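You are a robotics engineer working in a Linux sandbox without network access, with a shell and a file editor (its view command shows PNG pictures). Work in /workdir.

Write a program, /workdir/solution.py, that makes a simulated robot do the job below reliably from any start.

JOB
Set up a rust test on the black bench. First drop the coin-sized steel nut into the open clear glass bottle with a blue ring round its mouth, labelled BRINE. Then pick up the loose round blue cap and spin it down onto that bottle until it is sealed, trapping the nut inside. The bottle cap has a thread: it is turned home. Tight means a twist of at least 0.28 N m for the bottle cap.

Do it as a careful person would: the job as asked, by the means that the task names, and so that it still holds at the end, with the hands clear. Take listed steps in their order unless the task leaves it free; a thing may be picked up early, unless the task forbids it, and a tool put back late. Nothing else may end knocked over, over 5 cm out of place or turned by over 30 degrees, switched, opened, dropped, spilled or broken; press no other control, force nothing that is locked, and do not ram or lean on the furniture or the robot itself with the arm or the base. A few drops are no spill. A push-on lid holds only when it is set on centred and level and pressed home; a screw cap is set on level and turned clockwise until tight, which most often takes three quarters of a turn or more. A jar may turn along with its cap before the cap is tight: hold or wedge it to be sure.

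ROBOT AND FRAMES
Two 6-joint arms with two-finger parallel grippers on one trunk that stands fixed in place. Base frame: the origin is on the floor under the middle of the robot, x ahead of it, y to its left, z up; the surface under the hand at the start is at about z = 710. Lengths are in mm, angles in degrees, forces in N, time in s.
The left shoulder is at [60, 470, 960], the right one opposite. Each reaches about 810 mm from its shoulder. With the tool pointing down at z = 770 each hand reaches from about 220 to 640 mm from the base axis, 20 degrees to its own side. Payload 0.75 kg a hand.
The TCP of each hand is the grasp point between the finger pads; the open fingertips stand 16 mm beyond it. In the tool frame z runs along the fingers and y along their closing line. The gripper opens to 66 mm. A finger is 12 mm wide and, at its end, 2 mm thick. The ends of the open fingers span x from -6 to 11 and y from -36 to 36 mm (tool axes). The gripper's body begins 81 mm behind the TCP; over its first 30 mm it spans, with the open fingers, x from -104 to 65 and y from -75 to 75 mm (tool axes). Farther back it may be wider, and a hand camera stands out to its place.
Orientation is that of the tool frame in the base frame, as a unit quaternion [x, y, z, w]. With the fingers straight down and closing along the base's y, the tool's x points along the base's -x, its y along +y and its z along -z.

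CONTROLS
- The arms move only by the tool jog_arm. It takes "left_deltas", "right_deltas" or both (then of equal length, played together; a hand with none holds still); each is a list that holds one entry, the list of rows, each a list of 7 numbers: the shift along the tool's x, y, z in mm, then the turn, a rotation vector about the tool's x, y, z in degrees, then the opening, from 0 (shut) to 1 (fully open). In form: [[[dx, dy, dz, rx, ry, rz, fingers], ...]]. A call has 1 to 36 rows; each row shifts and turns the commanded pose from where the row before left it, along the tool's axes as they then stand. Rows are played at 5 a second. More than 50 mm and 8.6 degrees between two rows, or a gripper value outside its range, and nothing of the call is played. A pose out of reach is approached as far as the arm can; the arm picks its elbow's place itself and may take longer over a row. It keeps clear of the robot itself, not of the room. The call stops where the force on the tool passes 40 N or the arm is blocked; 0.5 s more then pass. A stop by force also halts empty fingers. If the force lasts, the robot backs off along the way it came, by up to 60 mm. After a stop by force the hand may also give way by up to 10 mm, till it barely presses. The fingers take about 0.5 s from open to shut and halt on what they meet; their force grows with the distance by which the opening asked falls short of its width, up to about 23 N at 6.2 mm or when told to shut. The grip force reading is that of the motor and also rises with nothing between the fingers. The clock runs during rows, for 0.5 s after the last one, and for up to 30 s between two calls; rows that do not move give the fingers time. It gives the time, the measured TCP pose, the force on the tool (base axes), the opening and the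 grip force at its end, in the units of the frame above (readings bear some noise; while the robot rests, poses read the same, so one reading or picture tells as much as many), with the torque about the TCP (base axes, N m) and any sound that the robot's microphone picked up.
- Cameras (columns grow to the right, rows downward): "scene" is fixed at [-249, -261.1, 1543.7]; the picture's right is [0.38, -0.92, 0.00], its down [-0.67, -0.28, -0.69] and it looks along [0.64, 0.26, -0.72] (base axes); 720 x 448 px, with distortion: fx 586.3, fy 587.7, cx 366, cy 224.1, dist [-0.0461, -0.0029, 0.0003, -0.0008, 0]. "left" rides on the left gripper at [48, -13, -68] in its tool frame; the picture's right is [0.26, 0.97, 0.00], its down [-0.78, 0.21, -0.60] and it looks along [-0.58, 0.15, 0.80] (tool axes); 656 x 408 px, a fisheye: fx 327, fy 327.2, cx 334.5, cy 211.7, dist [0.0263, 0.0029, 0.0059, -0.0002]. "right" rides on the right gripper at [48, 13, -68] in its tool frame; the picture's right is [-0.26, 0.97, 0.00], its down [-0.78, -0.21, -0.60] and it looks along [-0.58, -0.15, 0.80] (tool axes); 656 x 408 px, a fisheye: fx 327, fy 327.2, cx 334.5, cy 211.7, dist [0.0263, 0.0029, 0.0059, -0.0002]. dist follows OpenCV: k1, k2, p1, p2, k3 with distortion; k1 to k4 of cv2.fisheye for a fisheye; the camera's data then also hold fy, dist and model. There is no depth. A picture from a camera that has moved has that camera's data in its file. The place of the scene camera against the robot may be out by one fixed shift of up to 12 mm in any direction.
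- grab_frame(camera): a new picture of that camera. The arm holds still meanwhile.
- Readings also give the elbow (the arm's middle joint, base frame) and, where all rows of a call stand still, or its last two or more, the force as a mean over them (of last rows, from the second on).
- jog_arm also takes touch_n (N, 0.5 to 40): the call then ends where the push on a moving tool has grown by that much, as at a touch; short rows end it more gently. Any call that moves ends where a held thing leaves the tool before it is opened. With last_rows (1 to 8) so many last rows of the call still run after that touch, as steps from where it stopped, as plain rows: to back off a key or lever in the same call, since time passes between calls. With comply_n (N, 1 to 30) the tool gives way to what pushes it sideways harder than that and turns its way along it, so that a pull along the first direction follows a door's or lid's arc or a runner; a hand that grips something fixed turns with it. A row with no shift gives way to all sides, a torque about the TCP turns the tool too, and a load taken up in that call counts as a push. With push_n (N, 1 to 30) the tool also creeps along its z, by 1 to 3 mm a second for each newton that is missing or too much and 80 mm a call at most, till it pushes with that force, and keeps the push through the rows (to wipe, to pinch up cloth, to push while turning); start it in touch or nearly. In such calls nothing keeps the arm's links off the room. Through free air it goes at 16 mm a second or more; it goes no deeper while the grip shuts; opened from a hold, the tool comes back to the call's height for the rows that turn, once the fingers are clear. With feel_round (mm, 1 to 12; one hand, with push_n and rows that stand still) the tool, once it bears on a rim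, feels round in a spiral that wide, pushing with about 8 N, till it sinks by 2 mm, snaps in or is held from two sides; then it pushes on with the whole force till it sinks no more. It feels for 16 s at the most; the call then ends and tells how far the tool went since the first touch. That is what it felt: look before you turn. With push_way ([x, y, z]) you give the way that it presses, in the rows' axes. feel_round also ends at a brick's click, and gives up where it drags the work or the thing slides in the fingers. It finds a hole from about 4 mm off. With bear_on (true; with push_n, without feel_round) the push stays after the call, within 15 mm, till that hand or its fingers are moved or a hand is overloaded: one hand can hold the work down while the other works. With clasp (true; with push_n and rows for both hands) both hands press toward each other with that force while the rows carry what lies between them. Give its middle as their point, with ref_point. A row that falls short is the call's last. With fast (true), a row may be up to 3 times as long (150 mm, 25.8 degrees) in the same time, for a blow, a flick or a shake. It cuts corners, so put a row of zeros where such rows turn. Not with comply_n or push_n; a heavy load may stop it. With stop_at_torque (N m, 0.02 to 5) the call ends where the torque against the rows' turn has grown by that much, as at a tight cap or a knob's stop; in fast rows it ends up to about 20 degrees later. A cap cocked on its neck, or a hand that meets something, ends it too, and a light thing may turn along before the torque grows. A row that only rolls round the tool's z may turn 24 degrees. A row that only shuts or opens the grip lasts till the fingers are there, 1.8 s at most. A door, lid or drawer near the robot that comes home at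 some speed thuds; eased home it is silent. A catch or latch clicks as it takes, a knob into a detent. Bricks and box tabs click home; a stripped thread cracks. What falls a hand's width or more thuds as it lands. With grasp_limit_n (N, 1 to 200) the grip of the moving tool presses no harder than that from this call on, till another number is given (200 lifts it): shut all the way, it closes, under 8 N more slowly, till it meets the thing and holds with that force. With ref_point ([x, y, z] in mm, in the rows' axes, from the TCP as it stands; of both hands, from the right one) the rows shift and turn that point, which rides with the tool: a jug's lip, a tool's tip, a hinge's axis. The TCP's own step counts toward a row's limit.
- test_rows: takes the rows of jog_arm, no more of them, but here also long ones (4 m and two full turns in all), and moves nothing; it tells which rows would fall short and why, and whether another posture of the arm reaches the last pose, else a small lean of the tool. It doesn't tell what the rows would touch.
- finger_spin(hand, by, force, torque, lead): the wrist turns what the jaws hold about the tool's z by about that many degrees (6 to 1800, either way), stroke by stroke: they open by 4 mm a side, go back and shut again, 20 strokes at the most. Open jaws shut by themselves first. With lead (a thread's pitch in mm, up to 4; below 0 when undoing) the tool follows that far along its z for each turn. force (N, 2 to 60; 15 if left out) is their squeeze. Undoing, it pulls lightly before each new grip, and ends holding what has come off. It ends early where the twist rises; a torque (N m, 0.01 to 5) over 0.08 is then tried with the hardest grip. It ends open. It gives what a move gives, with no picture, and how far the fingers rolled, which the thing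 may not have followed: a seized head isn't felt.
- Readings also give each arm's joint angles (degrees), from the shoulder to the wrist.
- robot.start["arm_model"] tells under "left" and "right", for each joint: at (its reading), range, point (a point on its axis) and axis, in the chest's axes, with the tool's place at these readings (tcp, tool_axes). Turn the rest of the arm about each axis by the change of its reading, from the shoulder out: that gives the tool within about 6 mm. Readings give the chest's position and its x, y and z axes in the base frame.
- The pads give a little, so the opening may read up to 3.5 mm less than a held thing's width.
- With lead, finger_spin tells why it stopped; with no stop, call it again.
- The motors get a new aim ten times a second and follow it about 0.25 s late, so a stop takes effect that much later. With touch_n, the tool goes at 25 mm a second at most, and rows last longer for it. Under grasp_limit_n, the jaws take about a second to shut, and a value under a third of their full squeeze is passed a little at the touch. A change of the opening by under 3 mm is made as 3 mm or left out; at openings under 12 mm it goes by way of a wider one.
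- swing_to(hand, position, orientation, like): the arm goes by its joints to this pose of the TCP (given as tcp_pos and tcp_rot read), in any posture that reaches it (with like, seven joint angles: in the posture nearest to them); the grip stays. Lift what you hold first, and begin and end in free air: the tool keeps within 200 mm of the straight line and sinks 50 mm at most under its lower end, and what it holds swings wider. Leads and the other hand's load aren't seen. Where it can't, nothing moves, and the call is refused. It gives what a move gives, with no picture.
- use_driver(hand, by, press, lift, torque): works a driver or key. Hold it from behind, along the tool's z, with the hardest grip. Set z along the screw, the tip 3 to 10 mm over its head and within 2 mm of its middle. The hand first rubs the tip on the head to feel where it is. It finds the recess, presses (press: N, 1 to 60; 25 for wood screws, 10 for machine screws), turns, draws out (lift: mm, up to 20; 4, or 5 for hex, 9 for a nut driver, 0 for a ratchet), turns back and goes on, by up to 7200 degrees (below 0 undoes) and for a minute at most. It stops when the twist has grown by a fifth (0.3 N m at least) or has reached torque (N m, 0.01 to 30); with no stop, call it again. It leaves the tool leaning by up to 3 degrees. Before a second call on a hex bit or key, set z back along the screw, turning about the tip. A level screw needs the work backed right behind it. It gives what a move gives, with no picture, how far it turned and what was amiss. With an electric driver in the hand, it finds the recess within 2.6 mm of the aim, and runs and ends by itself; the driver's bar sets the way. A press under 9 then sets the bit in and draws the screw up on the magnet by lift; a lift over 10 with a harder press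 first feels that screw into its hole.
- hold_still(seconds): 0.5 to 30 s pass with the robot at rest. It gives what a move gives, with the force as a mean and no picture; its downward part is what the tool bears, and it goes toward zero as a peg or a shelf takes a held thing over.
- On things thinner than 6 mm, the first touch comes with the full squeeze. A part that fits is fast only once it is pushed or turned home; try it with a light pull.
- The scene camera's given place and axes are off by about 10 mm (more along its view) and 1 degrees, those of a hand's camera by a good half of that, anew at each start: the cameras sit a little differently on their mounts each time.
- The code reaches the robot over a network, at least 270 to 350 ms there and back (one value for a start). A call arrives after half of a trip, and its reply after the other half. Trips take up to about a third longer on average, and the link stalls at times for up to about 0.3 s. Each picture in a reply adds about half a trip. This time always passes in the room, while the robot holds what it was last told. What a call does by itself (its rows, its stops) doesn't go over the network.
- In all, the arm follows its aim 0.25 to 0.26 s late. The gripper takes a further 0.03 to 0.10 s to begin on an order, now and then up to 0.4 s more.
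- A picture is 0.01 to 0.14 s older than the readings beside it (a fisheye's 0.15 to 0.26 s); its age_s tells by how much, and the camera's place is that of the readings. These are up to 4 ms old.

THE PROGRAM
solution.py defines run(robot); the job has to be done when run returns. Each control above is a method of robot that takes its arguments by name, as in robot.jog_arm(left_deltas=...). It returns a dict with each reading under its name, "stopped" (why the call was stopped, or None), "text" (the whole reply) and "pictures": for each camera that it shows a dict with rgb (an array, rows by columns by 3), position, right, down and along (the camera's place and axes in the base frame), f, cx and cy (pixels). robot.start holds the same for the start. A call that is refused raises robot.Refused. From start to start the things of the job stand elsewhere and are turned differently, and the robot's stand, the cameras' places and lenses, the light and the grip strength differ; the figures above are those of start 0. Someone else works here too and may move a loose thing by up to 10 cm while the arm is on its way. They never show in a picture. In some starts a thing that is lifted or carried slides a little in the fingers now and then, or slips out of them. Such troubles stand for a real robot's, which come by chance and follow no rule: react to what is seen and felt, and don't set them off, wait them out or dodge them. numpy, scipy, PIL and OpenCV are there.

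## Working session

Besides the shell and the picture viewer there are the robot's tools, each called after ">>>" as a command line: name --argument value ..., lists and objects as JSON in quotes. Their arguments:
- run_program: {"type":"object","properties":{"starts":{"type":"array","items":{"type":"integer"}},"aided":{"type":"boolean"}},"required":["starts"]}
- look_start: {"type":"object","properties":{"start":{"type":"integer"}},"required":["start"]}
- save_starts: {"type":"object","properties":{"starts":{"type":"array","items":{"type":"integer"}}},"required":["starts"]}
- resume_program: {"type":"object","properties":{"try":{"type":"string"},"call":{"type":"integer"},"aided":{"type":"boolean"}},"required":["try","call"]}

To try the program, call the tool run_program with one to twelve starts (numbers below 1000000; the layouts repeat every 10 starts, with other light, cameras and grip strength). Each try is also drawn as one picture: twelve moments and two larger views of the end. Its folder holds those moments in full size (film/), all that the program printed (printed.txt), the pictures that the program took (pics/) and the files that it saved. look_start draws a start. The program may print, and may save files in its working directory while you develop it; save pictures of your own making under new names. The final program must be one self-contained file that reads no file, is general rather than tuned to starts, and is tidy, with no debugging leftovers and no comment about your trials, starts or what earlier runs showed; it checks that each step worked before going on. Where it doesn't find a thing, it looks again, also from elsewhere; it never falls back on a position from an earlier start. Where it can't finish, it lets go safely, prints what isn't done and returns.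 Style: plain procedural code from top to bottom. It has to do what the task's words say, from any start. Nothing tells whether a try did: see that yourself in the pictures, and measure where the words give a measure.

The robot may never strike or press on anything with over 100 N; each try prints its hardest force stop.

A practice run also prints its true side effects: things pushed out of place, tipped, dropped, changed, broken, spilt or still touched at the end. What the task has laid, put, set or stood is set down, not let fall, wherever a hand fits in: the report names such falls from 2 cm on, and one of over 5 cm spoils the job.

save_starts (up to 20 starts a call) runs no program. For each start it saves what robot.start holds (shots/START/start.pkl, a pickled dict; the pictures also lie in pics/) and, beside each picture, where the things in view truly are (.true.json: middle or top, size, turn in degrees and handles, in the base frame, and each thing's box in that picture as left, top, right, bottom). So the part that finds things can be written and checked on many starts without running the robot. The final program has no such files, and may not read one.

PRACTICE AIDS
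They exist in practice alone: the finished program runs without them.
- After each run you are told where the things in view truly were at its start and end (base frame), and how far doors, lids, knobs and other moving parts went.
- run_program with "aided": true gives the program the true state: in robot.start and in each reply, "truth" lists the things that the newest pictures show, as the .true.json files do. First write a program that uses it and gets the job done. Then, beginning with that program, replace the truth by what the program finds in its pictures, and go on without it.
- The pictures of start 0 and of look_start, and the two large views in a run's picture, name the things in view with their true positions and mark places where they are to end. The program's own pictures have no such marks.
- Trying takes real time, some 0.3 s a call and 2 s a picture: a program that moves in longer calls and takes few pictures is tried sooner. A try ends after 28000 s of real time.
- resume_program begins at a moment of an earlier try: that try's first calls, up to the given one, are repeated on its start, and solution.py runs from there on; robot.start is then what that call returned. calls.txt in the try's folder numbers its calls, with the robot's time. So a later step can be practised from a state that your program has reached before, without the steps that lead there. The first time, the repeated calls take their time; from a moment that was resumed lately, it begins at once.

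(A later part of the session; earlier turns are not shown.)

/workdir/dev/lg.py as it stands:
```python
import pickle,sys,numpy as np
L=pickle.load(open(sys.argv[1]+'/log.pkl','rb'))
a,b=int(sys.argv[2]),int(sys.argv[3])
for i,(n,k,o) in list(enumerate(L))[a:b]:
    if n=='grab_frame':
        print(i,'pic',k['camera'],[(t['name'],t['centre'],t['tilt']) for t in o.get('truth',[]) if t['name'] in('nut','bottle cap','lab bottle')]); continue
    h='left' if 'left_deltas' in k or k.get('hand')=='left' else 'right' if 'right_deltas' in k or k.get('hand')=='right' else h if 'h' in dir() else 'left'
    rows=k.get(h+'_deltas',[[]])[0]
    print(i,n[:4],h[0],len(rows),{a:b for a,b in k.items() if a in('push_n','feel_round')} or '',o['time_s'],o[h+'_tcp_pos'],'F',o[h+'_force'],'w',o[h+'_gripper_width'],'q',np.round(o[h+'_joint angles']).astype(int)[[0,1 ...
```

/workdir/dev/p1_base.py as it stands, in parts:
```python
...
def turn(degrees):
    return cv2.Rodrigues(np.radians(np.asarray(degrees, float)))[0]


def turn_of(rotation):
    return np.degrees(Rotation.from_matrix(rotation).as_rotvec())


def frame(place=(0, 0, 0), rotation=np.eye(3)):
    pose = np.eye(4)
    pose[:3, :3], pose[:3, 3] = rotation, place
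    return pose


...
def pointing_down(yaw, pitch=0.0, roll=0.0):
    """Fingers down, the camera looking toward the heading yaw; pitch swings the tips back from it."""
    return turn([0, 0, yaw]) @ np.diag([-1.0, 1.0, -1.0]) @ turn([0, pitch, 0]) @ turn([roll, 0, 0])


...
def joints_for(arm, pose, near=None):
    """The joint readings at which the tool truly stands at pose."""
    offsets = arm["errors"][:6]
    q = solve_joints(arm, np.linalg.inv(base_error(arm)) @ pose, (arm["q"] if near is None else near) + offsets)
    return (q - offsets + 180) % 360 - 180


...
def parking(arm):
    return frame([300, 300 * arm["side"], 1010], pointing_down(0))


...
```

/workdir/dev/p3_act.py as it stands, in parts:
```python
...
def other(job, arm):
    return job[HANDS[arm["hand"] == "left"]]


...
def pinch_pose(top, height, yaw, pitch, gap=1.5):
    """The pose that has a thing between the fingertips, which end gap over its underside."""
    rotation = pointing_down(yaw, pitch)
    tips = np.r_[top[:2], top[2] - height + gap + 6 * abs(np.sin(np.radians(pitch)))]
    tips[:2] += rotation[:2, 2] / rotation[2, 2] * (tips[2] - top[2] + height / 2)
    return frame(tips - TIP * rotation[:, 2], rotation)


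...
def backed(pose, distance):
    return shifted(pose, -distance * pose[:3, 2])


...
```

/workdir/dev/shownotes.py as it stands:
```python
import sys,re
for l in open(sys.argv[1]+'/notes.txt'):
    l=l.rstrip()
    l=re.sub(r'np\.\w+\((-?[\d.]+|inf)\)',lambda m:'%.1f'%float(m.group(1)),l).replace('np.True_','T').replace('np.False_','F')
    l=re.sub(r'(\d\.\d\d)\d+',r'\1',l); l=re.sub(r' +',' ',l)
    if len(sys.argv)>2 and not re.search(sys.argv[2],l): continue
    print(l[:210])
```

```bash
cd /workdir && sed -n 1,330p dev/p3_act.py
```

```text
# ---------------------------------------------------------------- getting about

FINDERS = {"nut": find_nuts, "cap": find_caps, "bottle": find_rings, "capped bottle": find_seated_caps}


def other(job, arm):
    return job[HANDS[arm["hand"] == "left"]]


def is_level(arm):
    return true_tool(arm)[2, 2] > -0.3


def rise(job, arm):
    """Lift the hand straight up, clear of the glassware."""
    now = true_tool(arm)
    if now[2, 3] < CLEAR_Z - 8:
        move(job, arm, shifted(now, UP * min(30, CLEAR_Z - now[2, 3])), within=5, speed=50)
        move(job, arm, shifted(now, UP * (CLEAR_Z - now[2, 3])))


def park(job, arm):
    """Take the hand up and away to its own side; a level hand first backs off the bottle."""
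    if is_level(arm):
        now = true_tool(arm)
        now[2, 3] = max(now[2, 3], HOLD_Z + 8)
        move(job, arm, now, within=4, speed=30)
        back = shifted(now, -now[:3, 2] * max(0.0, STANDOFF - np.linalg.norm(now[:2, 3] - job["bottle"][:2])))
        move(job, arm, back, within=5, speed=40)
        move(job, arm, shifted(back, UP * max(0.0, SWING_Z - back[2, 3])))
        swing(job, arm, joints_for(arm, parking(arm), np.array([35.0, -12, 112, 0, 80, 35])))
    rise(job, arm)
    move(job, arm, parking(arm), within=25)


def go_over(job, arm, pose):
    """Bring the hand over pose at a clear height, with the other hand out of the way."""
    park(job, other(job, arm))
    rise(job, arm)
    move(job, arm, shifted(pose, UP * max(0.0, CLEAR_Z - pose[2, 3])), within=6)


def search(job, arm, name):
    """Look for a thing from the outlooks, first from those that face its last known place; None if it isn't seen."""
    last = job.get(name.split()[-1], np.array([350.0, 0.0, BENCH]))

    def aside(looker, pose):
        middle = on_level(pose @ true_mount(looker), unit(np.array([0, -0.3, 1])), last[2])
        return np.linalg.norm(middle[:2] - last[:2])

    lookers = (arm, other(job, arm))
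    ranked = [sorted(outlooks(looker), key=lambda pose: aside(looker, pose)) for looker in lookers]
    for share in (slice(0, 3), slice(3, None)):
        for looker, poses in zip(lookers, ranked):
            for pose in poses[share]:
                go_over(job, looker, pose)
                found = agreed(job, [look(job, looker)], FINDERS[name], 1)
                if found is not None:
                    return found
    return None


def find_again(job, arm, name):
    found = search(job, arm, name)
    if found is None:
        raise Unfinished("the %s is nowhere to be seen" % name)
    job[name.split()[-1]] = found


def stays(job, name, seen, reach):
    """Note where a thing was just seen. Tells whether that is within reach of where it was thought to be."""
    if seen is None:
        return False
    shift, job[name] = np.linalg.norm(seen[:2] - job[name][:2]), seen
    return shift < reach


# ---------------------------------------------------------------- choosing how to hold the hand

def box_points(x, y, z):
    return np.array(np.meshgrid(np.linspace(*x, 9), np.linspace(*y, 9), z)).reshape(3, -1).T


BODY_POINTS = np.r_[box_points((-104, 65), (-30, 30), (-81, -111, -140)), box_points((-40, 40), (-75, 75), (-81, -111)),
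                    box_points((-40, 40), (-40, 40), (-170, -200, -240)), box_points((40, 65), (-25, 25), (-58,))]
WIDTHS = {"nut": (3.0, 21.0), "cap": (37.0, 46.0)}
OPENINGS = {"nut": 34.0, "cap": 58.0}
STANDOFF, SWING_Z = 65.0, 950.0
HEADINGS = np.arange(180, -180, -10)
LEANS = (0, -8, -14, -20, -26, -32)


def hand_points(pose, opening):
    """Points that fill the hand at pose, its fingers open by so much."""
    fingers = [box_points((-wide, wide), (-opening / 2 - thick, opening / 2 + thick), (z,))
               for z, wide, thick in ((TIP, 6, 3), (-25, 16, 17), (-55, 22, 36))]
    return carry(pose, np.concatenate([BODY_POINTS, *fingers]))


def heading(rotation):
    return np.degrees(np.arctan2(-rotation[0, 1], rotation[1, 1]))


def bearing(arm, point):
    x, y = point[:2] - arm["points"][1][:2]
    return np.degrees(np.arctan2(y, x))


def gap_to_bottle(job, points):
    radius = np.interp(points[:, 2], [MOUTH_Z - 50, RING_Z], [BOTTLE_RADIUS, RING_RADIUS])
    aside = np.linalg.norm(points[:, :2] - job["bottle"][:2], axis=1) - radius
    return np.where(points[:, 2] > MOUTH_Z, np.hypot(np.maximum(aside, 0), points[:, 2] - MOUTH_Z), aside).min()


def crowding(job, pose, opening, gap=np.inf):
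    """The cost of having little room at pose, where gap parts the hand from what the caller minds.

    Clear glass hides its height, so the other things on the bench are all taken to be as tall as the bottle.
    """
    body, hand = carry(pose, BODY_POINTS), hand_points(pose, opening)
    gap = min(gap, np.maximum(body[:, 0] - STAND_X, body[:, 2] - STAND_Z).min(), body[:, 2].min() - BENCH - 5)
    if gap < 4:
        return np.inf
    clutter = np.r_[25, job["clutter"].query(hand[hand[:, 2] < MOUTH_Z + 15, :2], distance_upper_bound=25)[0]]
    touching = np.count_nonzero(clutter < 7)
    return 2 * max(0, 25 - gap) + 1.5 * (25 - clutter.min()) + 150 * (touching > 0) + touching


def awkwardness(job, arm, pose, opening, gap=np.inf):
    """The cost of working at pose and coming down to it from above; infinite where that can't be done."""
    reach = max(stretch(arm, pose), stretch(arm, shifted(pose, UP * max(10.0, CLEAR_Z - pose[2, 3]))))
    roll = (heading(pose[:3, :3]) - bearing(arm, carry(pose, [0, 0, -WRIST])) + 180) % 360 - 180
    if reach > LONGEST_STRETCH or abs(roll) > 155:
        return np.inf
    lean = np.degrees(np.arccos(np.clip(-pose[2, 2], -1, 1)))
    return 0.6 * lean + 0.03 * abs(roll) + max(0, reach - EASY_STRETCH) + crowding(job, pose, opening, gap)


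def pinch_pose(top, height, yaw, pitch, gap=1.5):
    """The pose that has a thing between the fingertips, which end gap over its underside."""
    rotation = pointing_down(yaw, pitch)
    tips = np.r_[top[:2], top[2] - height + gap + 6 * abs(np.sin(np.radians(pitch)))]
    tips[:2] += rotation[:2, 2] / rotation[2, 2] * (tips[2] - top[2] + height / 2)
    return frame(tips - TIP * rotation[:, 2], rotation)


def bench_pinch(spot, yaw, pitch):
    return pinch_pose(spot, spot[2] - BENCH, yaw, pitch)


def best_pinch(job, arm, name, spot, pitch):
    """The least awkward heading for a hand to pinch a thing that lies at spot, and its cost."""
    yaws = HEADINGS if name == "cap" else spot[3] + np.arange(0, 360, 90 if spot[2] > BENCH + NUT_HEIGHT + 4 else 60)
    poses = [bench_pinch(spot, yaw, pitch) for yaw in yaws]
    return min((awkwardness(job, arm, pose, OPENINGS[name], gap_to_bottle(job, hand_points(pose, OPENINGS[name]))), yaw)
               for pose, yaw in zip(poses, yaws))


def drop_pose(job, yaw, pitch):
    """The pose that has the nut just over the middle of the bottle's mouth."""
    return pinch_pose(np.r_[job["bottle"][:2], MOUTH_Z + 3 + NUT_HEIGHT], NUT_HEIGHT, yaw, pitch)


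def best_drop(job, arm):
    """The least awkward way for a hand to hold the nut over the bottle: its cost, heading and pitch."""
    ahead = bearing(arm, job["bottle"])
    return min((awkwardness(job, arm, drop_pose(job, ahead + aside, pitch), NUT_WIDTH), ahead + aside, pitch)
               for aside in (-30, 0, 30) for pitch in LEANS + (-40,))


def cap_pose(job, yaw, pitch):
    """The pose that has the cap between the fingers while it sits on the bottle."""
    return pinch_pose(np.r_[job["bottle"][:2], SEATED_Z], CAP_HEIGHT, yaw, pitch, 2.5)


def best_stroke(job, arm, pitch, length, holder=None):
    """The least awkward clockwise stroke of so many degrees on the cap: its cost and its first heading."""
    poses = [cap_pose(job, yaw, pitch) for yaw in HEADINGS]
    gaps = [np.inf] * len(poses)
    if holder is not None:
        in_the_way = cKDTree(carry(holder, BODY_POINTS))
        gaps = [in_the_way.query(hand_points(pose, OPENINGS["cap"]))[0].min() + 10 for pose in poses]
    costs = [awkwardness(job, arm, pose, OPENINGS["cap"], gap) for pose, gap in zip(poses, gaps)] * 2
    return min((max(costs[i:i + length // 10 + 1]), yaw) for i, yaw in enumerate(HEADINGS))


def level_joints(arm, pose):
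    ahead = -arm["side"] * bearing(arm, carry(pose, [0, 0, -WRIST]))
    return joints_for(arm, pose, np.array([ahead, 35, 125, 0, -70, 0]))


def hold_pose(job, yaw, back=4.0):
    """The pose that has the bottle's shoulder between the fingers of a level hand, or that is so far back from it."""
    rotation = pointing_down(yaw, -90)
    return frame(np.r_[job["bottle"][:2], HOLD_Z] - back * rotation[:, 2], rotation)


def best_hold(job, arm):
    """The least awkward heading from which a hand can hold the bottle, and its cost."""
    plans = []
    for aside in range(-70, 71, 10):
        yaw = bearing(arm, job["bottle"]) + aside
        poses = [hold_pose(job, yaw), hold_pose(job, yaw, STANDOFF)]
        cost = 0.2 * abs(aside) + max(crowding(job, pose, FULL_WIDTH) for pose in poses)
        for pose in poses + [shifted(poses[1], UP * (SWING_Z - HOLD_Z))]:
            q = level_joints(arm, pose)
            within = np.all((q > arm["range"][:, 0] + 6) & (q < arm["range"][:, 1] - 6))
            if not within or q[4] > -20 or stretch(arm, pose) > EASY_STRETCH:
                cost = np.inf
        plans.append((cost, yaw))
    return min(plans)


# ---------------------------------------------------------------- picking up and putting down

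def holds(job, arm, name):
    return WIDTHS[name][0] < job["reading"][arm["hand"] + "_gripper_width"] < WIDTHS[name][1]


def release(job, arm):
    """Stop pressing down, and open the fingers wide."""
    if arm["pressing"]:
        if is_level(arm):
            set_grip(job, arm, job["reading"][arm["hand"] + "_gripper_width"] + 2)
        bear_down(job, arm, -arm["pressing"])
    arm["load"] = None
    set_grip(job, arm, FULL_WIDTH)


def pick_up(job, arm, name, yaw, pitch):
    """Come down on a thing, looking on the way, and pinch it. Tells whether it is in the hand."""
    go_over(job, arm, bench_pinch(job[name], yaw, pitch))
    set_grip(job, arm, OPENINGS[name])
    for height in (CLEAR_Z - BENCH - 20, 70, 25, 0):
        pose = bench_pinch(job[name], yaw, pitch)
        if height == 0:
            place(job, arm, shifted(pose, UP * 9), 1.0, 2)
            place(job, arm, pose, 0.5, 0.8, 20)
        elif height <= 70:
            place(job, arm, shifted(pose, UP * height), 1.5, 3, 70)
        view = look(job, arm)
        ring, seen = nearest(find_rings(job, view), job["bottle"], 150), nearest(FINDERS[name](job, view), job[name], 150)
        if seen is None and height >= 70:
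            continue
        if seen is None:
            find_again(job, arm, name)
            return False
        if not stays(job, name, seen, 8 if height else 2.5) or ring is not None and not stays(job, "bottle", ring, 8):
            return False
    if name == "nut":
        step_to(job, arm, shifted(pose, -UP * 3), 10)
    set_grip(job, arm, 0)
    say('  gripped',name,true_tool(arm)[:3,3],pose[:3,3],job['reading'][arm['hand']+'_gripper_width'])
    if not holds(job, arm, name):
        set_grip(job, arm, OPENINGS[name])
        return False
    arm["load"], arm["pitch"] = name, pitch
    return True


def put_down(job, arm, spot):
    """Set what the hand holds down on the bench at spot, and let go."""
    name, pitch = arm["load"], arm["pitch"]
    cost, yaw = best_pinch(job, arm, name, spot, pitch)
    pose = bench_pinch(spot, yaw, pitch)
    go_over(job, arm, pose)
    place(job, arm, shifted(pose, UP * 12), 2, 2, 70)
    step_to(job, arm, shifted(pose, UP), 15)
    set_grip(job, arm, OPENINGS[name])
    job[name], arm["load"] = np.r_[spot[:3], yaw, job[name][4:]], None
    rise(job, arm)


def delivery_costs(job, arm, name):
    """What it costs a hand to take a thing to the bottle, for each pitch at which it may have picked it up."""
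    if name == "nut":
        return dict.fromkeys((0, 12, -12, 24, -24, 36), best_drop(job, arm)[0])
    return {pitch: best_stroke(job, arm, pitch, SETTING_TURN)[0] for pitch in LEANS + (12, 24)}


def hand_over(job, arm, taker):
    """Set what the hand holds down where the other hand can pick it up."""
    name, pitch = arm["load"], arm["pitch"]
    spots = [np.array([x, y, job[name][2], 0]) for x in range(250, 371, 30) for y in range(-160, 161, 40)
             if name == "cap" or np.linalg.norm(job["cap"][:2] - [x, y]) > 70]
    put_down(job, arm, min(spots, key=lambda spot: best_pinch(job, arm, name, spot, pitch)[0]
                           + best_pinch(job, taker, name, spot, 0)[0]))


def fetch(job, name):
    """Get a thing into a hand that can take it to the bottle; the other hand brings it nearer if need be."""
    blocked = []
    for _ in range(12):
        deliveries = {hand: delivery_costs(job, job[hand], name) for hand in HANDS}
        taker = min(HANDS, key=lambda hand: min(deliveries[hand].values()))
        relay = min(deliveries[taker].values()) + 45
        plans = []
        for hand in HANDS:
            for pitch, delivery in deliveries[hand].items():
                cost, yaw = best_pinch(job, job[hand], name, job[name], pitch)
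                cost += min(delivery, relay) + 300 * blocked.count((hand, pitch))
                plans.append((cost, hand, yaw, pitch, delivery <= relay))
        cost, hand, yaw, pitch, direct = min(plans)
        say('plan',name,min(plans))
        if cost == np.inf:
            raise Unfinished("no hand can get at the %s and take it to the bottle" % name)
        try:
            held = pick_up(job, job[hand], name, yaw, pitch)
        except Blocked:
            say('BLOCKED')
            blocked.append((hand, pitch))
            continue
        if held and direct:
            return job[hand]
        if held:
            hand_over(job, job[hand], job[taker])
    raise Unfinished("the %s could not be picked up" % name)


# ---------------------------------------------------------------- the nut

def release_nut(job, arm):
    """Take the held nut over the bottle's mouth, looking on the way, and let it go. Tells whether that was done."""
    for _ in range(6):
        cost, yaw, pitch = best_drop(job, arm)
        if cost == np.inf:
            put_down(job, arm, job["nut"])
            return False
```

```bash
cd /workdir && sed -n 331,800p dev/p3_act.py
```

```text
        go_over(job, arm, drop_pose(job, yaw, pitch))
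        for lowered in (False, True):
            if lowered:
                place(job, arm, drop_pose(job, yaw, pitch), 1.0, 1.5, 30)
            seen = see_ring(job, look(job, arm))
            say('  nut over',lowered,seen)
            if not holds(job, arm, "nut"):
                return False
            if seen is None:
                find_again(job, arm, "bottle")
            if not stays(job, "bottle", seen, 2.5 if lowered else 8):
                break
        else:
            set_grip(job, arm, NUT_WIDTH + 10)
            return True
    raise Unfinished("the nut could not be brought over the bottle's mouth")


def peering_pose(job, arm, yaw, pitch, roll, back):
    """A pose that has the camera over the bottle's mouth, or so far back from it."""
    rotation = pointing_down(yaw, pitch, roll)
    eye = np.r_[job["bottle"][:2], CLEAR_Z + 75] - back * turn([0, 0, yaw])[:, 0]
    return frame(eye - rotation @ arm["mount"][:3, 3], rotation)


def nut_in_bottle(job, arm):
    """Look down into the bottle from a few places, till the nut is seen on its bottom."""
    ahead = bearing(arm, job["bottle"])
    for pitch, back in ((0, 80), (15, 0), (-10, 115)):
        poses = [peering_pose(job, arm, ahead + aside, pitch, roll, back) for aside in (0, 90, -90) for roll in (0, 25, -25)]
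        pose = min(poses, key=lambda pose: awkwardness(job, arm, pose, FULL_WIDTH))
        if awkwardness(job, arm, pose, FULL_WIDTH) < np.inf:
            go_over(job, arm, pose)
            view = look(job, arm)
            stays(job, "bottle", see_ring(job, view), 0)
            if sunken_nut(job, view):
                return True
    return False


def drop_nut(job):
    for _ in range(6):
        arm = fetch(job, "nut")
        released = release_nut(job, arm)
        arm["load"] = None
        rise(job, arm)
        set_grip(job, arm, FULL_WIDTH)
        if released and nut_in_bottle(job, arm):
            return
        found = search(job, arm, "nut")
        if found is None or np.linalg.norm(found[:2] - job["bottle"][:2]) < BOTTLE_RADIUS:
            if released or nut_in_bottle(job, arm):
                return
            raise Unfinished("the nut slipped from the fingers and is nowhere to be seen")
        job["nut"] = found
    raise Unfinished("the nut did not get into the bottle")


# ---------------------------------------------------------------- the cap

SETTING_TURN = 60
LEAST_TURN = 150                 # a cap that binds sooner may be cocked: it is eased back and turned down anew


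def cap_top(arm):
    return true_tool(arm) @ arm["seat"]


def backed(pose, distance):
    return shifted(pose, -distance * pose[:3, 2])


def meeting_poses(giver):
    """Poses of two level hands that face each other high over the bench, the upside-down cap between them."""
    taking = frame([330, 0, 1000], pointing_down(90 * giver["side"], -90))
    seat = np.linalg.inv(pinch_pose(np.zeros(3), CAP_HEIGHT, 0, 0))
    givings = [taking @ seat @ frame([0, 0, -CAP_HEIGHT], turn([0, 0, roll]) @ turn([180, 0, 0]))
               @ np.linalg.inv(giver["seat"]) for roll in (90, -90)]
    return min(givings, key=lambda pose: np.abs(level_joints(giver, pose)[3:] - [0, -70, 0]).max()), taking, seat


def turn_cap_over(job, giver):
    """Pass the upside-down cap to the other hand, which takes it by its closed side and sets it down."""
    taker = other(job, giver)
    giving, taking, seat = meeting_poses(giver)
    park(job, taker)
    park(job, giver)
    set_grip(job, taker, FULL_WIDTH)
    for arm, pose in ((giver, giving), (taker, taking)):
        swing(job, arm, level_joints(arm, backed(pose, 80)))
    place(job, giver, giving, 1.5, 1.5, 60)
    for back in (40, 22):
        place(job, taker, backed(taking, back), 1.0, 1.0)
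        view = take_view(job, taker)
        taker["seat"] = np.linalg.inv(true_tool(taker)) @ taking @ seat
        seen = holds(job, giver, "cap") and follow_cap(job, view, [5, 5, 5, 1, 1, 0.01, 0.01])
        say('  meet',seen,taking[:3,3],(cap_top(taker) @ np.linalg.inv(seat))[:3,3])
        if seen:
            taking = shifted(taking, cap_top(taker)[:3, 3] - (taking @ seat)[:3, 3])
    place(job, taker, taking, 0.7, 0.7, 20)
    set_grip(job, taker, 0)
    say('  taken',job['reading'][taker['hand']+'_gripper_width'])
    keeper, idle = (taker, giver) if holds(job, taker, "cap") else (giver, taker)
    release(job, idle)
    taker["load"], taker["pitch"] = ("cap" if keeper is taker else None), 0
    for arm in (idle, keeper):
        move(job, arm, backed(true_tool(arm), 80), speed=50)
    park(job, idle)
    park(job, keeper)
    if holds(job, keeper, "cap"):
        hand_over(job, keeper, idle)
    else:
        release(job, keeper)


def turn_cap(job, arm, degrees, **options):
    """Turn the gripped cap clockwise about its own axis. Gives the degrees that the hand has turned."""
    before = cap_top(arm)
    goal = joints_for(arm, before @ frame(rotation=turn([0, 0, -degrees])) @ np.linalg.inv(arm["seat"]))
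    drive(job, arm, goal, int(np.ceil(abs(degrees) / 3.5)), **options)
    return -turn_of(before[:3, :3].T @ cap_top(arm)[:3, :3])[2]


def setting_pose(job, arm, yaw, height):
    """The pose that has the held cap level, with its rim so high over the bottle's mouth."""
    return frame([*job["bottle"][:2], MOUTH_Z + CAP_HEIGHT + height], turn([0, 0, yaw])) @ np.linalg.inv(arm["seat"])


def bring_cap(job, arm, first_seat):
    """Take the held cap to just over the bottle's mouth, looking at both on the way. Tells whether it is there."""
    for _ in range(6):
        cost, yaw = best_stroke(job, arm, arm["pitch"], SETTING_TURN)
        if cost == np.inf:
            return False
        go_over(job, arm, setting_pose(job, arm, yaw, 0))
        for lowered in (False, True, True, True):
            if lowered:
                place(job, arm, setting_pose(job, arm, yaw, 4), 0.35, 1.5, 25)
            view = look(job, arm)
            if not holds(job, arm, "cap") or not follow_cap(job, view, [3, 0.3, 3, 0.3, 2, 0.01, 0.01]):
                return False
            slide = np.linalg.inv(first_seat) @ arm["seat"]
            if np.linalg.norm(slide[:3, 3]) > 7 or np.linalg.norm(turn_of(slide[:3, :3])) > 12:
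                return False
            seen = see_ring(job, view)
            say('  bring',lowered,slide[:3,3],turn_of(slide[:3,:3]),seen,cap_top(arm)[:3,3])
            if seen is None:
                find_again(job, arm, "bottle")
            if not stays(job, "bottle", seen, 6):
                break
            top = cap_top(arm)
            if lowered and np.linalg.norm(top[:2, 3] - seen[:2]) < 0.9 and np.linalg.norm(top[:2, 2]) < 0.045:
                return True
    return False


def rim_height(arm):
    """How high the rim of the held cap is over the bottle's mouth."""
    return cap_top(arm)[2, 3] - CAP_HEIGHT - MOUTH_Z


def sink_cap(job, arm):
    """Lower the cap over the neck in short steps, centring it anew with each. Tells whether it went down."""
    yaw = heading(cap_top(arm)[:3, :3])
    place(job, arm, setting_pose(job, arm, yaw, 1.5), 0.35, 1.0, 15)
    trace=[cap_top(arm)[:3,3]-np.r_[job['bottle'][:2],866]]
    for twist in (0, 0, 0, 0, 10, -10, 10, -10):
        if rim_height(arm) > -3.5:
            step_to(job, arm, setting_pose(job, arm, yaw - twist, rim_height(arm) - (0.5 if twist else 2.0)), 8)
            trace.append(cap_top(arm)[:3,3]-np.r_[job['bottle'][:2],866])
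    if rim_height(arm) < -3.5:
        step_to(job, arm, setting_pose(job, arm, yaw, -12), 12)
        trace.append(cap_top(arm)[:3,3]-np.r_[job['bottle'][:2],866])
    say('  sink',*[t.round(1) for t in trace])
    return rim_height(arm) < -6


def start_thread(job, arm):
    """Turn the cap a little under a light push, so that it takes the thread. Gives the degrees turned."""
    arm["load"] = None
    bear_down(job, arm, 5)
    turned = turn_cap(job, arm, 20) + turn_cap(job, arm, 20)
    say('  started',cap_top(arm)[:3,3],job['reading'][arm['hand']+'_force'])
    bear_down(job, arm, -5)
    return turned


def see_capped_bottle(job, arm, reach):
    """Look at the cap on the bottle. Tells whether it is within reach of where it was thought to be."""
    return stays(job, "bottle", nearest(find_seated_caps(job, look(job, arm)), job["bottle"], 150), reach)


def set_cap_on(job):
    """Put the cap on the bottle and start it on the thread. Gives the degrees turned."""
    for _ in range(6):
        arm = fetch(job, "cap")
        view = look(job, arm)
        tool = true_tool(arm)
        arm["seat"] = np.linalg.inv(tool) @ frame(job["cap"][:3], turn([0, 0, heading(tool[:3, :3])]))
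        follow_cap(job, view, [3, 3, 0.03, 0.02, 0.02, 0.3, 1.5])
        if upside_down(job, view):
            turn_cap_over(job, arm)
            continue
        first_seat, turned = arm["seat"], None
        for _ in range(5):
            if not bring_cap(job, arm, first_seat):
                break
            mark(job,'over')
            if sink_cap(job, arm):
                turned = start_thread(job, arm)
                break
        if turned is None and holds(job, arm, "cap"):
            put_down(job, arm, job["cap"])
        release(job, arm)
        rise(job, arm)
        if see_capped_bottle(job, arm, 150):
            return turned or 0.0
        find_again(job, arm, "cap")
    raise Unfinished("the cap did not get on the bottle's neck")


def plan_turning(job):
    """Share out the work on the capped bottle: who turns, how, and from where the other holds."""
    plans = []
    for hand in HANDS:
        hold_cost, hold_yaw = best_hold(job, other(job, job[hand]))
        for pitch in LEANS:
            length = 80 if pitch else 280
            cost, yaw = best_stroke(job, job[hand], pitch, length, hold_pose(job, hold_yaw))
            plans.append((cost + hold_cost / 3 + 15 * bool(pitch), hand, yaw, pitch, length, hold_yaw))
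    if min(plans)[0] == np.inf:
        raise Unfinished("the hands cannot both get at the bottle")
    say('turn plan',min(plans))
    return min(plans)[1:]


def hold_bottle(job, holder, hold_yaw, turner, yaw, pitch):
    """Take the bottle's shoulder between the fingers of a level hand, while the other hand watches from above."""
    park(job, turner)
    park(job, holder)
    set_grip(job, holder, FULL_WIDTH)
    swing(job, holder, level_joints(holder, shifted(hold_pose(job, hold_yaw, STANDOFF), UP * (SWING_Z - HOLD_Z))))
    move(job, holder, hold_pose(job, hold_yaw, STANDOFF), within=5, speed=60)
    move(job, turner, shifted(cap_pose(job, yaw, pitch), UP * (CLEAR_Z - SEATED_Z)), within=5)
    for back in (35, 18, 4):
        if not see_capped_bottle(job, turner, 8 if back == 35 else 3):
            return False
        place(job, holder, hold_pose(job, hold_yaw, back), 1.0, 1.2, 25)
    set_grip(job, holder, 60)
    bear_down(job, holder, 16)
    width = set_grip(job, holder, 0)
    say('  hold width',width)
    return 46 < width < 64 and see_capped_bottle(job, turner, 6)


def twist_on(job, arm):
    """The clockwise twist on the cap in N m, as the turning hand or the holding hand feels it."""
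    return max(job["reading"][arm["hand"] + "_moment"][2], -job["reading"][other(job, arm)["hand"] + "_moment"][2])


def is_tight(twists):
    return twists[-1] >= AIMED_TWIST or np.count_nonzero(np.array(twists[-8:]) > TIGHT) >= 5


def stroke(job, arm, yaw, pitch, length, twists):
    """Grip the cap and turn it under a light push, noting the twist after each step, till it is tight,
    the stroke is used up or the fingers slide off. Gives the degrees turned."""
    set_grip(job, arm, OPENINGS["cap"])
    move(job, arm, shifted(cap_pose(job, yaw, pitch), UP * 25), within=4, speed=50)
    place(job, arm, cap_pose(job, yaw, pitch), 0.6, 1.0, 25)
    width, turned = set_grip(job, arm, 0), 0.0
    if holds(job, arm, "cap"):
        arm["seat"] = np.linalg.inv(cap_pose(job, yaw, pitch)) @ frame([*job["bottle"][:2], SEATED_Z])
        bear_down(job, arm, 5)
        for _ in range(60):
            step = np.clip((AIMED_TWIST + 0.05 - max(twists[-3:])) / 0.03, 4, 16)
            turned += turn_cap(job, arm, np.sign(length) * min(abs(length - turned), step))
            twists.append(twist_on(job, arm))
            h=other(job,arm)['hand']; r=job['reading']
            say('  turned %.0f twist %.2f'%(turned,twists[-1]),cap_top(arm)[:3,3],r['stopped'] or '',r[arm['hand']+'_force'],r[arm['hand']+'_gripper_width'],'| holder',r[h+'_tcp_pos'],r[h+'_force'],r[h+'_moment'][2],r[h+'_gripper_width'])
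            slid = job["reading"][arm["hand"] + "_gripper_width"] < width - 1.2
            if slid or abs(turned) > abs(length) - 2 or length > 0 and is_tight(twists):
                break
        bear_down(job, arm, -5)
    set_grip(job, arm, OPENINGS["cap"])
    move(job, arm, shifted(true_tool(arm), UP * 25), within=5, speed=40)
    return turned


def screw_cap_down(job, turned):
    """Hold the bottle with one hand and turn the cap with the other till it is tight."""
    for _ in range(5):
        hand, yaw, pitch, length, hold_yaw = plan_turning(job)
        turner, holder = job[hand], other(job, job[hand])
        if hold_bottle(job, holder, hold_yaw, turner, yaw, pitch):
            break
        park(job, turner)
        release(job, holder)
        park(job, holder)
        find_again(job, turner, "capped bottle")
    else:
        raise Unfinished("the bottle could not be held")
    mark(job,'held')
    twists, eased = [0.0], False
    for _ in range(6 + 900 // length):
        turned += stroke(job, turner, yaw, pitch, length, twists)
        say('stroke',turned,is_tight(twists))
        if is_tight(twists):
            if turned > LEAST_TURN or eased:
                return
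            turned += stroke(job, turner, yaw - 80, pitch, -80, twists)
            twists, eased = [0.0], True
        move(job, turner, shifted(cap_pose(job, yaw, pitch), UP * 35), within=5)
        if not see_capped_bottle(job, turner, 15):
            raise Unfinished("the cap is no longer on the bottle")
    raise Unfinished("the cap did not get tight")


# ---------------------------------------------------------------- the job

def find_things(job):
    for name in ("bottle", "nut", "cap"):
        found = agreed(job, job["views"], FINDERS[name], 3)
        if found is None:
            find_again(job, job["left"], name)
        else:
            job[name] = found
    map_clutter(job)


def let_go(job):
    """Set down what is still held, free the bottle and take both hands away."""
    for arm in sorted((job[hand] for hand in HANDS), key=is_level):
        if arm["load"] and holds(job, arm, arm["load"]):
            put_down(job, arm, job[arm["load"]])
        release(job, arm)
        park(job, arm)
```

```bash
cd /workdir && ls runs | tail -8; tail -30 runs/027_start4/calls.txt; python3 dev/lg.py runs/027_start4 160 181; python3 dev/shownotes.py runs/027_start4 | tail -30; cat dev/t22.py; cat dev/devtools.py
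```

```text
025_start14
025_start15
025_start16
025_start24
025_start25
026_start4
027_start0
027_start4
151 343.5 s grab_frame
152 346.8 s jog_arm
153 348.3 s jog_arm
154 349.7 s hold_still
155 350.0 s grab_frame
156 353.3 s jog_arm
157 355.5 s jog_arm
158 357.0 s jog_arm
159 358.5 s jog_arm
160 360.0 s hold_still
161 360.3 s grab_frame
162 363.5 s jog_arm
163 365.0 s hold_still
164 365.3 s grab_frame
165 368.7 s jog_arm
166 370.9 s jog_arm
167 374.8 s jog_arm
168 380.3 s jog_arm
169 381.9 s jog_arm
170 387.9 s jog_arm
171 392.8 s jog_arm
172 395.2 s jog_arm
173 397.1 s jog_arm
174 399.6 s jog_arm
175 401.9 s jog_arm
176 405.6 s jog_arm
177 407.5 s jog_arm
178 412.9 s jog_arm
179 414.6 s jog_arm
180 414.9 s grab_frame
160 hold l 0  360.0 [324.1, 97.9, 730.8] F [-3.4, 3.5, 5.1] w 57.8 q [53, 37, 107, 8, 21, -10] 
161 pic left [('nut', [427.0, -74.0, 714.0], 0), ('lab bottle', [291.0, -2.0, 780.0], 0), ('bottle cap', [322.0, 94.0, 718.0], 180)]
162 jog_ l 4  363.5 [324.4, 98.1, 730.6] F [-2.6, 4.3, 4.7] w 40.3 q [54, 37, 107, 7, 21, -9] 
163 hold l 0  365.0 [324.4, 98.1, 730.6] F [-2.3, 4.9, 4.2] w 40.3 q [54, 37, 107, 7, 21, -9] 
164 pic left [('nut', [427.0, -74.0, 714.0], 0), ('lab bottle', [291.0, -2.0, 780.0], 0), ('bottle cap', [323.0, 95.0, 718.0], 180)]
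165 jog_ l 8  368.7 [321.4, 101.5, 752.0] F [5.6, -6.9, -10.8] w 40.3 q [53, 33, 108, 6, 25, -9] 
166 jog_ l 7  370.9 [321.9, 98.3, 759.2] F [6.1, -9.0, -7.1] w 40.3 q [53, 32, 108, 8, 25, -10] 
167 jog_ l 15  374.8 [321.1, 97.1, 901.2] F [3.5, -4.7, -5.6] w 40.3 q [53, 15, 103, 5, 47, -7] 
168 jog_ l 23  380.3 [294.8, 291.4, 1014.5] F [10.3, -7.5, 1.4] w 40.3 q [34, -13, 113, 5, 78, 33] 
169 jog_ r 4  381.9 [296.4, -303.2, 1017.5] F [0.1, -0.6, -0.6] w 65.9 q [34, -14, 113, 1, 79, 35] 
170 jog_ l 23  387.9 [320.6, 99.0, 902.4] F [-7.5, 10.7, -0.5] w 40.3 q [53, 15, 102, 6, 48, -8] 
171 jog_ l 20  392.8 [323.3, 96.9, 743.3] F [-1.9, 2.8, 6.4] w 40.3 q [53, 35, 107, 8, 23, -11] 
172 jog_ l 8  395.2 [324.3, 97.2, 733.8] F [1.5, -1.6, 4.6] w 40.3 q [53, 36, 108, 8, 21, -10] 
173 jog_ l 4  397.1 [324.1, 97.8, 733.3] F [2.4, -0.8, 4.8] w 58.4 q [53, 36, 108, 8, 21, -10] 
174 jog_ l 8  399.6 [321.3, 98.8, 753.6] F [4.5, -7.2, -9.4] w 58.4 q [53, 33, 108, 8, 24, -10] 
175 jog_ l 7  401.9 [323.3, 97.9, 764.2] F [6.5, -10.9, -8.4] w 58.4 q [53, 32, 108, 7, 25, -10] 
176 jog_ l 14  405.6 [320.3, 96.3, 901.0] F [0.1, -1.0, -9.5] w 58.4 q [54, 15, 103, 5, 47, -7] 
177 jog_ l 4  407.5 [320.0, 95.0, 902.8] F [2.3, -4.9, -6.5] w 65.9 q [54, 15, 102, 6, 47, -8] 
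178 jog_ l 23  412.9 [293.7, 290.8, 1012.5] F [9.3, -7.4, 0.7] w 65.9 q [34, -13, 113, 5, 78, 34] 
179 jog_ r 4  414.6 [296.4, -303.2, 1017.6] F [-0.4, -0.1, -0.5] w 65.9 q [34, -14, 113, 1, 79, 35] 
180 pic scene [('nut', [427.0, -74.0, 714.0], 0), ('lab bottle', [291.0, -2.0, 780.0], 0), ('bottle cap', [322.0, 95.0, 718.0], 180)]
MARK cal call 85
plan cap (9.0, 'left', 50.0, 0, T)
 gripped cap [304.92 122.16 728.16] [304.09 123.39 727.5 ] 40.3
TRUTH dropped t=258 ('nut', ([427.0, -74.0, 714.0], -165.0, 0, [710.0, 718.0])) ('bottle cap', ([330.0, 54.0, 718.0], -90.0, 0, [710.0, 726.0])) ('lab bottle', ([291.0, -2.0, 780.0], 120.0, 0, [710.0, 850.0]))
[335.84 58.07 726. -0. -0. 20.94 13.48]
plan cap (73.1, 'left', -70.0, -26, T)
 gripped cap [334.91 64.44 727.93] [333.58 64.16 728.51] 40.1
TRUTH dropped t=323 ('nut', ([427.0, -74.0, 714.0], -165.0, 0, [710.0, 718.0])) ('bottle cap', ([322.0, 94.0, 718.0], 110.0, 180, [710.0, 726.0])) ('lab bottle', ([291.0, -2.0, 780.0], 120.0, 0, [710.0, 850.0])
[326.67 98.81 726. 0. -0. 20.91 13.17]
MARK dropped call 142
plan cap (25.5, 'left', -60.0, -14, T)
 gripped cap [325.84 101.3 727.6 ] [325.27 101.09 728.48] 40.3
 held [ 0.17 0.95 0. -0. -0. 20.81 14.48] 0.79 345
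 inside 0.56
FAIL Refused('it found no way there; nothing moved') Traceback (most recent call last):
 File "<string>", line 26, in rest
 File "p3_act", line 532, in set_cap_on
 File "p3_act", line 420, in turn_cap_over
 File "p1_base", line 282, in swing
 File "p1_base", line 173, in call
 File "/workdir/dev/devtools.py", line 9, in g
 o=f(**k); s.log.append((n,k,o)); return o
 return self._answer()
 ~~~~~~~~~~~~^^
Refused: it found no way there; nothing moved

TRUTH end t=415 ('nut', ([427.0, -74.0, 714.0], -165.0, 0, [710.0, 718.0])) ('bottle cap', ([322.0, 95.0, 718.0], 114.0, 180, [710.0, 726.0])) ('lab bottle', ([291.0, -2.0, 780.0], 120.0, 0, [710.0, 850.0]))
exec(open('/workdir/dev/head.py').read())
job=pickle.load(open('runs/026_start4/job_end.pkl','rb'))
for h in HANDS:
    g=job[h]; t=other(job,g)
    for pitch in (0,-14,-32,24):
        g['seat']=np.linalg.inv(pinch_pose(np.zeros(3),16,0,pitch))
        gi,ta,seat=meeting_poses(g)
        print(h,pitch,gi[:3,3],gi[:3,2],gi[:3,0],level_joints(g,gi).round(),level_joints(g,backed(gi,80)).round(),'|',level_joints(t,ta).round(),level_joints(t,backed(ta,80)).round())
import pickle, os, time, numpy as np
np.set_printoptions(suppress=True,linewidth=200,precision=2)
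class Logged:
    def __init__(s,robot):
        s.r=robot; s.start=robot.start; s.Refused=robot.Refused; s.log=[('start',{},robot.start)]
    def __getattr__(s,n):
        f=getattr(s.r,n)
        def g(**k):
            o=f(**k); s.log.append((n,k,o)); return o
        return g
    def save(s): pickle.dump(s.log,open('log.pkl','wb'))
    def truth(s):
        T={}
        for n,k,o in s.log:
            for t in o.get('truth',[]) or []: T[t['name']]=t
        return T
def say(*a):
    with open('notes.txt','a') as f: print(*a,file=f)
def dump(job,name='job.pkl'):
    pickle.dump({k:v for k,v in job.items() if k!='robot'},open(name,'wb'))
def mark(job,name):
    n=len(job['robot'].log)-1
    say('MARK',name,'call',n); dump(job,f'job_{name}.pkl')
```

```bash
cd /workdir && python3 dev/t22.py; python3 - <<'E'
exec(open('/workdir/dev/head.py').read())
job=pickle.load(open('runs/026_start4/job_end.pkl','rb'))
print(job['left']['range'], job['right']['range'])
import glob
for d in sorted(glob.glob('runs/025_*'))+sorted(glob.glob('runs/022_*')):
    try: L=pickle.load(open(d+'/log.pkl','rb'))
    except Exception as e: print(d,e); continue
    for i,(n,k,o) in enumerate(L):
        if n=='swing_to': print(d,i,k['hand'],np.round(k['position']),np.round(k['like']),np.round(L[i-1][2].get(k['hand']+'_joint angles',[0])), o['time_s']-L[i-1][2]['time_s'])
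E
```

```text
left 0 [ 330.   19. 1000.] [-0. -1. -0.] [ 1. -0. -0.] [ 42.  21. 116. -52. -64. -57.] [ 32.  14. 128. -59. -72. -57.] | [ 43.  22. 112. -52. -56.  34.] [ 33.  16. 124. -59. -64.  33.]
left -14 [ 332.61   19.98 1000.  ] [-0.24 -0.97 -0.  ] [ 0.97 -0.24 -0.  ] [ 38.  26. 106. -69. -73. -46.] [ 27.  23. 113. -76. -82. -47.] | [ 43.  22. 112. -52. -56.  34.] [ 33.  16. 124. -59. -64.  33.]
left -32 [ 336.4    19.75 1000.  ] [-0.53 -0.85 -0.  ] [ 0.85 -0.53 -0.  ] [ 36.  36.  89. -83. -88. -35.] [ 26.  36.  88. -89. -96. -35.] | [ 43.  22. 112. -52. -56.  34.] [ 33.  16. 124. -59. -64.  33.]
left 24 [ 325.3    20.06 1000.  ] [ 0.41 -0.91 -0.  ] [ 0.91  0.41 -0.  ] [ 55.  15. 127.  -9. -53. -82.] [ 52.   5. 143. -12. -60. -82.] | [ 43.  22. 112. -52. -56.  34.] [ 33.  16. 124. -59. -64.  33.]
right 0 [ 330.  -19. 1000.] [-0.  1.  0.] [ 1.  0. -0.] [ 41.  21. 116. -53. -58. -57.] [ 30.  14. 127. -61. -66. -58.] | [ 45.  22. 113. -50. -62.  34.] [ 35.  16. 125. -57. -70.  33.]
right -14 [ 332.61  -19.98 1000.  ] [-0.24  0.97  0.  ] [ 0.97  0.24 -0.  ] [ 36.  26. 105. -70. -68. -46.] [ 25.  23. 112. -77. -76. -47.] | [ 45.  22. 113. -50. -62.  34.] [ 35.  16. 125. -57. -70.  33.]
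right -32 [ 336.4   -19.75 1000.  ] [-0.53  0.85  0.  ] [0.85 0.53 0.  ] [ 34.  36.  88. -85. -82. -36.] [ 24.  36.  87. -90. -90. -36.] | [ 45.  22. 113. -50. -62.  34.] [ 35.  16. 125. -57. -70.  33.]
right 24 [ 325.3   -20.06 1000.  ] [0.41 0.91 0.  ] [ 0.91 -0.41 -0.  ] [ 53.  14. 126. -11. -47. -83.] [ 49.   4. 143. -15. -54. -82.] | [ 45.  22. 113. -50. -62.  34.] [ 35.  16. 125. -57. -70.  33.]
[[-175.  175.]
 [-104.   70.]
 [   2.  178.]
 [-175.  175.]
 [-105.  126.]
 [-175.  175.]] [[-175.  175.]
 [-104.   70.]
 [   2.  178.]
 [-175.  175.]
 [-105.  126.]
 [-175.  175.]]
runs/025_start13 233 right [369.  12. 953.] [ 57.  29.   0. 115.  -1. -55.  -1.] [ 36. -12.   0. 112.  -1.  79.  34.] 3.6999999999999886
runs/025_start13 293 right [ 301. -297. 1011.] [ 36. -11.   0. 112.  -1.  79.  34.] [ 57.  28.   0. 116.  -1. -55.  -1.] 3.7000000000000455
runs/025_start14 215 right [333. -73. 944.] [ 37.  24.   0. 126. -55. -68.  24.] [ 31. -14.   0. 113.   5.  84.  30.] 3.8999999999999773
runs/025_start14 274 right [ 288. -312. 1014.] [ 32. -12.   0. 112.   3.  84.  32.] [ 37.  23.   0. 127. -55. -69.  23.] 4.099999999999909
runs/025_start15 193 left [381.  34. 951.] [ 53.  25.   0. 123.  -2. -58.  -0.] [ 36. -12.   0. 113.  -1.  78.  35.] 3.8000000000000114
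runs/025_start15 298 left [ 302.  302. 1011.] [ 36. -11.   0. 112.  -2.  79.  35.] [ 54.  25.   0. 122.  -1. -58.  -1.] 3.7999999999999545
runs/025_start16 222 right [400. -47. 951.] [ 39.  28.   0. 117. -41. -62.  23.] [ 35. -12.   0. 112.  -0.  79.  36.] 3.7999999999999545
runs/025_start16 318 right [ 303. -302. 1010.] [ 35. -11.   0. 112.  -1.  79.  36.] [ 39.  28.   0. 118. -39. -62.  22.] 3.8999999999999773
runs/025_start24 213 right [333. -71. 943.] [ 37.  24.   0. 125. -55. -68.  24.] [ 31. -14.   0. 112.   4.  84.  30.] 3.8999999999999773
runs/025_start24 278 right [ 288. -312. 1014.] [ 32. -12.   0. 112.   3.  84.  32.] [ 37.  23.   0. 126. -55. -69.  24.] 4.0
runs/025_start25 267 left [381.  35. 951.] [ 53.  25.   0. 123.  -2. -58.  -0.] [ 35. -12.   0. 112.  -2.  79.  34.] 3.7999999999999545
runs/025_start25 382 left [ 302.  302. 1011.] [ 36. -11.   0. 112.  -2.  79.  35.] [ 53.  25.   0. 122.  -2. -57.   0.] 3.8999999999999773
runs/022_start0 189 left [301. -12. 974.] [ 48.  30.   0. 112. -51. -71.  25.] [ 35. -13.   0. 112.   1.  79.  35.] 4.0
runs/022_start0 243 left [ 303.  283. 1013.] [ 34. -12.   0. 112.   6.  76.  29.] [ 48.  29.   0. 113. -51. -71.  25.] 3.900000000000091
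runs/022_start2 187 left [336. -45. 957.] [ 44.  40.   0.  92. -69. -70.  42.] [ 35. -13.   0. 113.   1.  79.  35.] 3.900000000000034
runs/022_start2 251 left [ 296.  298. 1010.] [ 35. -12.   0. 113.   1.  79.  33.] [ 45.  42.   0.  93. -64. -75.  36.] 4.0
runs/022_start3 346 right [372.  13. 953.] [ 57.  29.   0. 115.  -1. -54.  -1.] [ 36. -12.   0. 112.  -1.  79.  35.] 3.7000000000000455
runs/022_start3 490 right [ 301. -297. 1011.] [ 36. -11.   0. 112.  -1.  79.  35.] [ 57.  29.   0. 116.  -1. -55.  -0.] 3.7000000000000455
runs/022_start5 236 left [386.  35. 951.] [ 53.  26.   0. 122.  -2. -58.   0.] [ 35. -13.   0. 112.  -1.  79.  35.] 3.6999999999999886
runs/022_start5 372 left [ 302.  302. 1011.] [ 36. -11.   0. 112.  -2.  79.  35.] [ 51.  31.   0. 118.  -0. -66.   3.] 3.8999999999999773
runs/022_start6 183 right [396. -39. 951.] [ 46.  27.   0. 120. -21. -58.  11.] [ 35. -12.   0. 112.  -1.  80.  36.] 3.6999999999999886
runs/022_start6 268 right [ 303. -302. 1011.] [ 35. -11.   0. 112.  -1.  79.  35.] [ 46.  26.   0. 120. -21. -58.  11.] 3.699999999999932
runs/022_start7 236 left [329. -30. 951.] [ 56.  29.   0. 115. -21. -56.  10.] [ 35. -13.   0. 113.   1.  79.  35.] 3.6999999999999886
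runs/022_start7 301 left [ 297.  303. 1009.] [ 35. -12.   0. 113.  -0.  79.  33.] [ 56.  28.   0. 116. -20. -56.   9.] 3.6000000000000227
runs/022_start9 224 left [364. -14. 956.] [ 52.  29.   0. 114. -21. -57.  12.] [ 36. -12.   0. 112.   1.  77.  34.] 3.6000000000000227
runs/022_start9 295 left [ 302.  294. 1011.] [ 36. -11.   0. 112.  -0.  78.  35.] [ 52.  29.   0. 114. -21. -56.  12.] 3.7000000000000455
```

```bash
cd /workdir && cat > dev/t23.py <<'E'
exec(open('/workdir/dev/head.py').read())
job=pickle.load(open('runs/026_start4/job_end.pkl','rb'))
def path(arm,a,b,q):
    out=[]
    spin=turn_of(a[:3,:3].T@b[:3,:3])
    for s in np.linspace(0,1,21):
        p=frame(a[:3,3]+s*(b[:3,3]-a[:3,3]),a[:3,:3]@turn(spin*s))
        q=joints_for(arm,p,q); out.append(q)
    return np.array(out)
def meeting(giver,mode):
    side=giver['side']
    if mode==0:   # taker natural
        taking=frame([330,0,1000],turn([90*side,0,0])@pointing_down(0))
    else:
        taking=frame([330,0,1000],turn([90*side,0,0])@pointing_down(90*side))
    seat=np.linalg.inv(pinch_pose(np.zeros(3),CAP_HEIGHT,0,0))
    givings=[taking@seat@frame([0,0,-CAP_HEIGHT],turn([0,0,roll])@turn([180,0,0]))@np.linalg.inv(giver['seat']) for roll in (90,-90)]
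    return givings,taking
for h in HANDS[:1]:
    g=job[h]; t=other(job,g)
    for mode in (0,1):
      for pitch in (0,-32,24):
        g['seat']=np.linalg.inv(pinch_pose(np.zeros(3),16,0,pitch))
        gis,ta=meeting(g,mode)
        q0=np.array([35.,-12,112,0,80,35])
        for gi in gis:
            P=path(g,parking(g),backed(gi,80),q0); P2=path(g,backed(gi,80),gi,P[-1])
            print(h,mode,pitch,'giver z',gi[:3,2],'x',gi[:3,0],'end',P[-1].round(),P2[-1].round(),'min j5',P[:,4].min().round(),'max step',np.abs(np.diff(P,axis=0)).max().round())
      P=path(t,parking(t),backed(ta,80),q0); P2=path(t,backed(ta,80),ta,P[-1])
      print('  taker z',ta[:3,2],'x',ta[:3,0],P[-1].round(),P2[-1].round(),'min j5',P[:,4].min().round(),'max step',np.abs(np.diff(P,axis=0)).max().round())
E
python3 dev/t23.py
```

```text
left 0 0 giver z [-0. -1.  0.] x [-0. -0. -1.] end [  32.   14.  128.  120.   70. -147.] [  43.   21.  116.  128.   62. -147.] min j5 27.0 max step 19.0
left 0 0 giver z [ 0. -1.  0.] x [-0.  0.  1.] end [ 32.  14. 128. 121.  70.  33.] [ 42.  21. 116. 128.  62.  33.] min j5 70.0 max step 8.0
left 0 -32 giver z [-0.   -0.85  0.53] x [-0.   -0.53 -0.85] end [  38.   45.  118.  139.  110. -166.] [  46.   40.  110.  148.   99. -161.] min j5 17.0 max step 40.0
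left 0 -32 giver z [ 0.   -0.85 -0.53] x [ 0.   -0.53  0.85] end [ 38.  -0. 111.  69.  47.  89.] [ 46.  11. 105.  75.  38.  86.] min j5 47.0 max step 4.0
left 0 24 giver z [-0.   -0.91 -0.41] x [-0.    0.41 -0.91] end [  35.    1.  117.   86.   48. -108.] [  44.   12.  109.   93.   40. -112.] min j5 37.0 max step 11.0
left 0 24 giver z [ 0.   -0.91  0.41] x [-0.    0.41  0.91] end [ 35.  37. 123. 135. 101.  16.] [ 44.  35. 114. 144.  90.  21.] min j5 78.0 max step 8.0
  taker z [ 0.  1. -0.] x [-1.  0.  0.] [ 33.  16. 124. 121.  74. -57.] [ 43.  22. 112. 128.  66. -56.] min j5 58.0 max step 8.0
left 1 0 giver z [-0. -1. -0.] x [ 1. -0. -0.] end [ 32.  14. 128. 121.  70. 123.] [ 43.  21. 116. 128.  62. 123.] min j5 16.0 max step 346.0
left 1 0 giver z [ 0. -1.  0.] x [-1.  0.  0.] end [ 32.  14. 128. 120.  70. -57.] [ 42.  21. 116. 128.  62. -57.] min j5 53.0 max step 7.0
left 1 -32 giver z [-0.53 -0.85  0.  ] x [ 0.85 -0.53 -0.  ] end [ 26.  36.  88.  91.  94. 145.] [ 36.  36.  89.  97.  86. 145.] min j5 78.0 max step 7.0
left 1 -32 giver z [ 0.53 -0.85  0.  ] x [-0.85 -0.53  0.  ] end [  61.    4.  144. -172.   58.  -93.] [  60.   14.  127. -173.   51.  -93.] min j5 17.0 max step 354.0
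left 1 24 giver z [ 0.41 -0.91 -0.  ] x [ 0.91  0.41 -0.  ] end [ 52.   5. 143. 168.  58.  98.] [ 55.  15. 127. 171.  52.  98.] min j5 38.0 max step 349.0
left 1 24 giver z [-0.41 -0.91  0.  ] x [-0.91  0.41 -0.  ] end [ 26.  30. 100.  96.  88. -41.] [ 36.  31.  97. 102.  79. -40.] min j5 69.0 max step 5.0
  taker z [ 0.  1. -0.] x [-0. -0. -1.] [  33.   16.  124.  121.   74. -147.] [  43.   22.  113.  128.   66. -146.] min j5 32.0 max step 19.0
```

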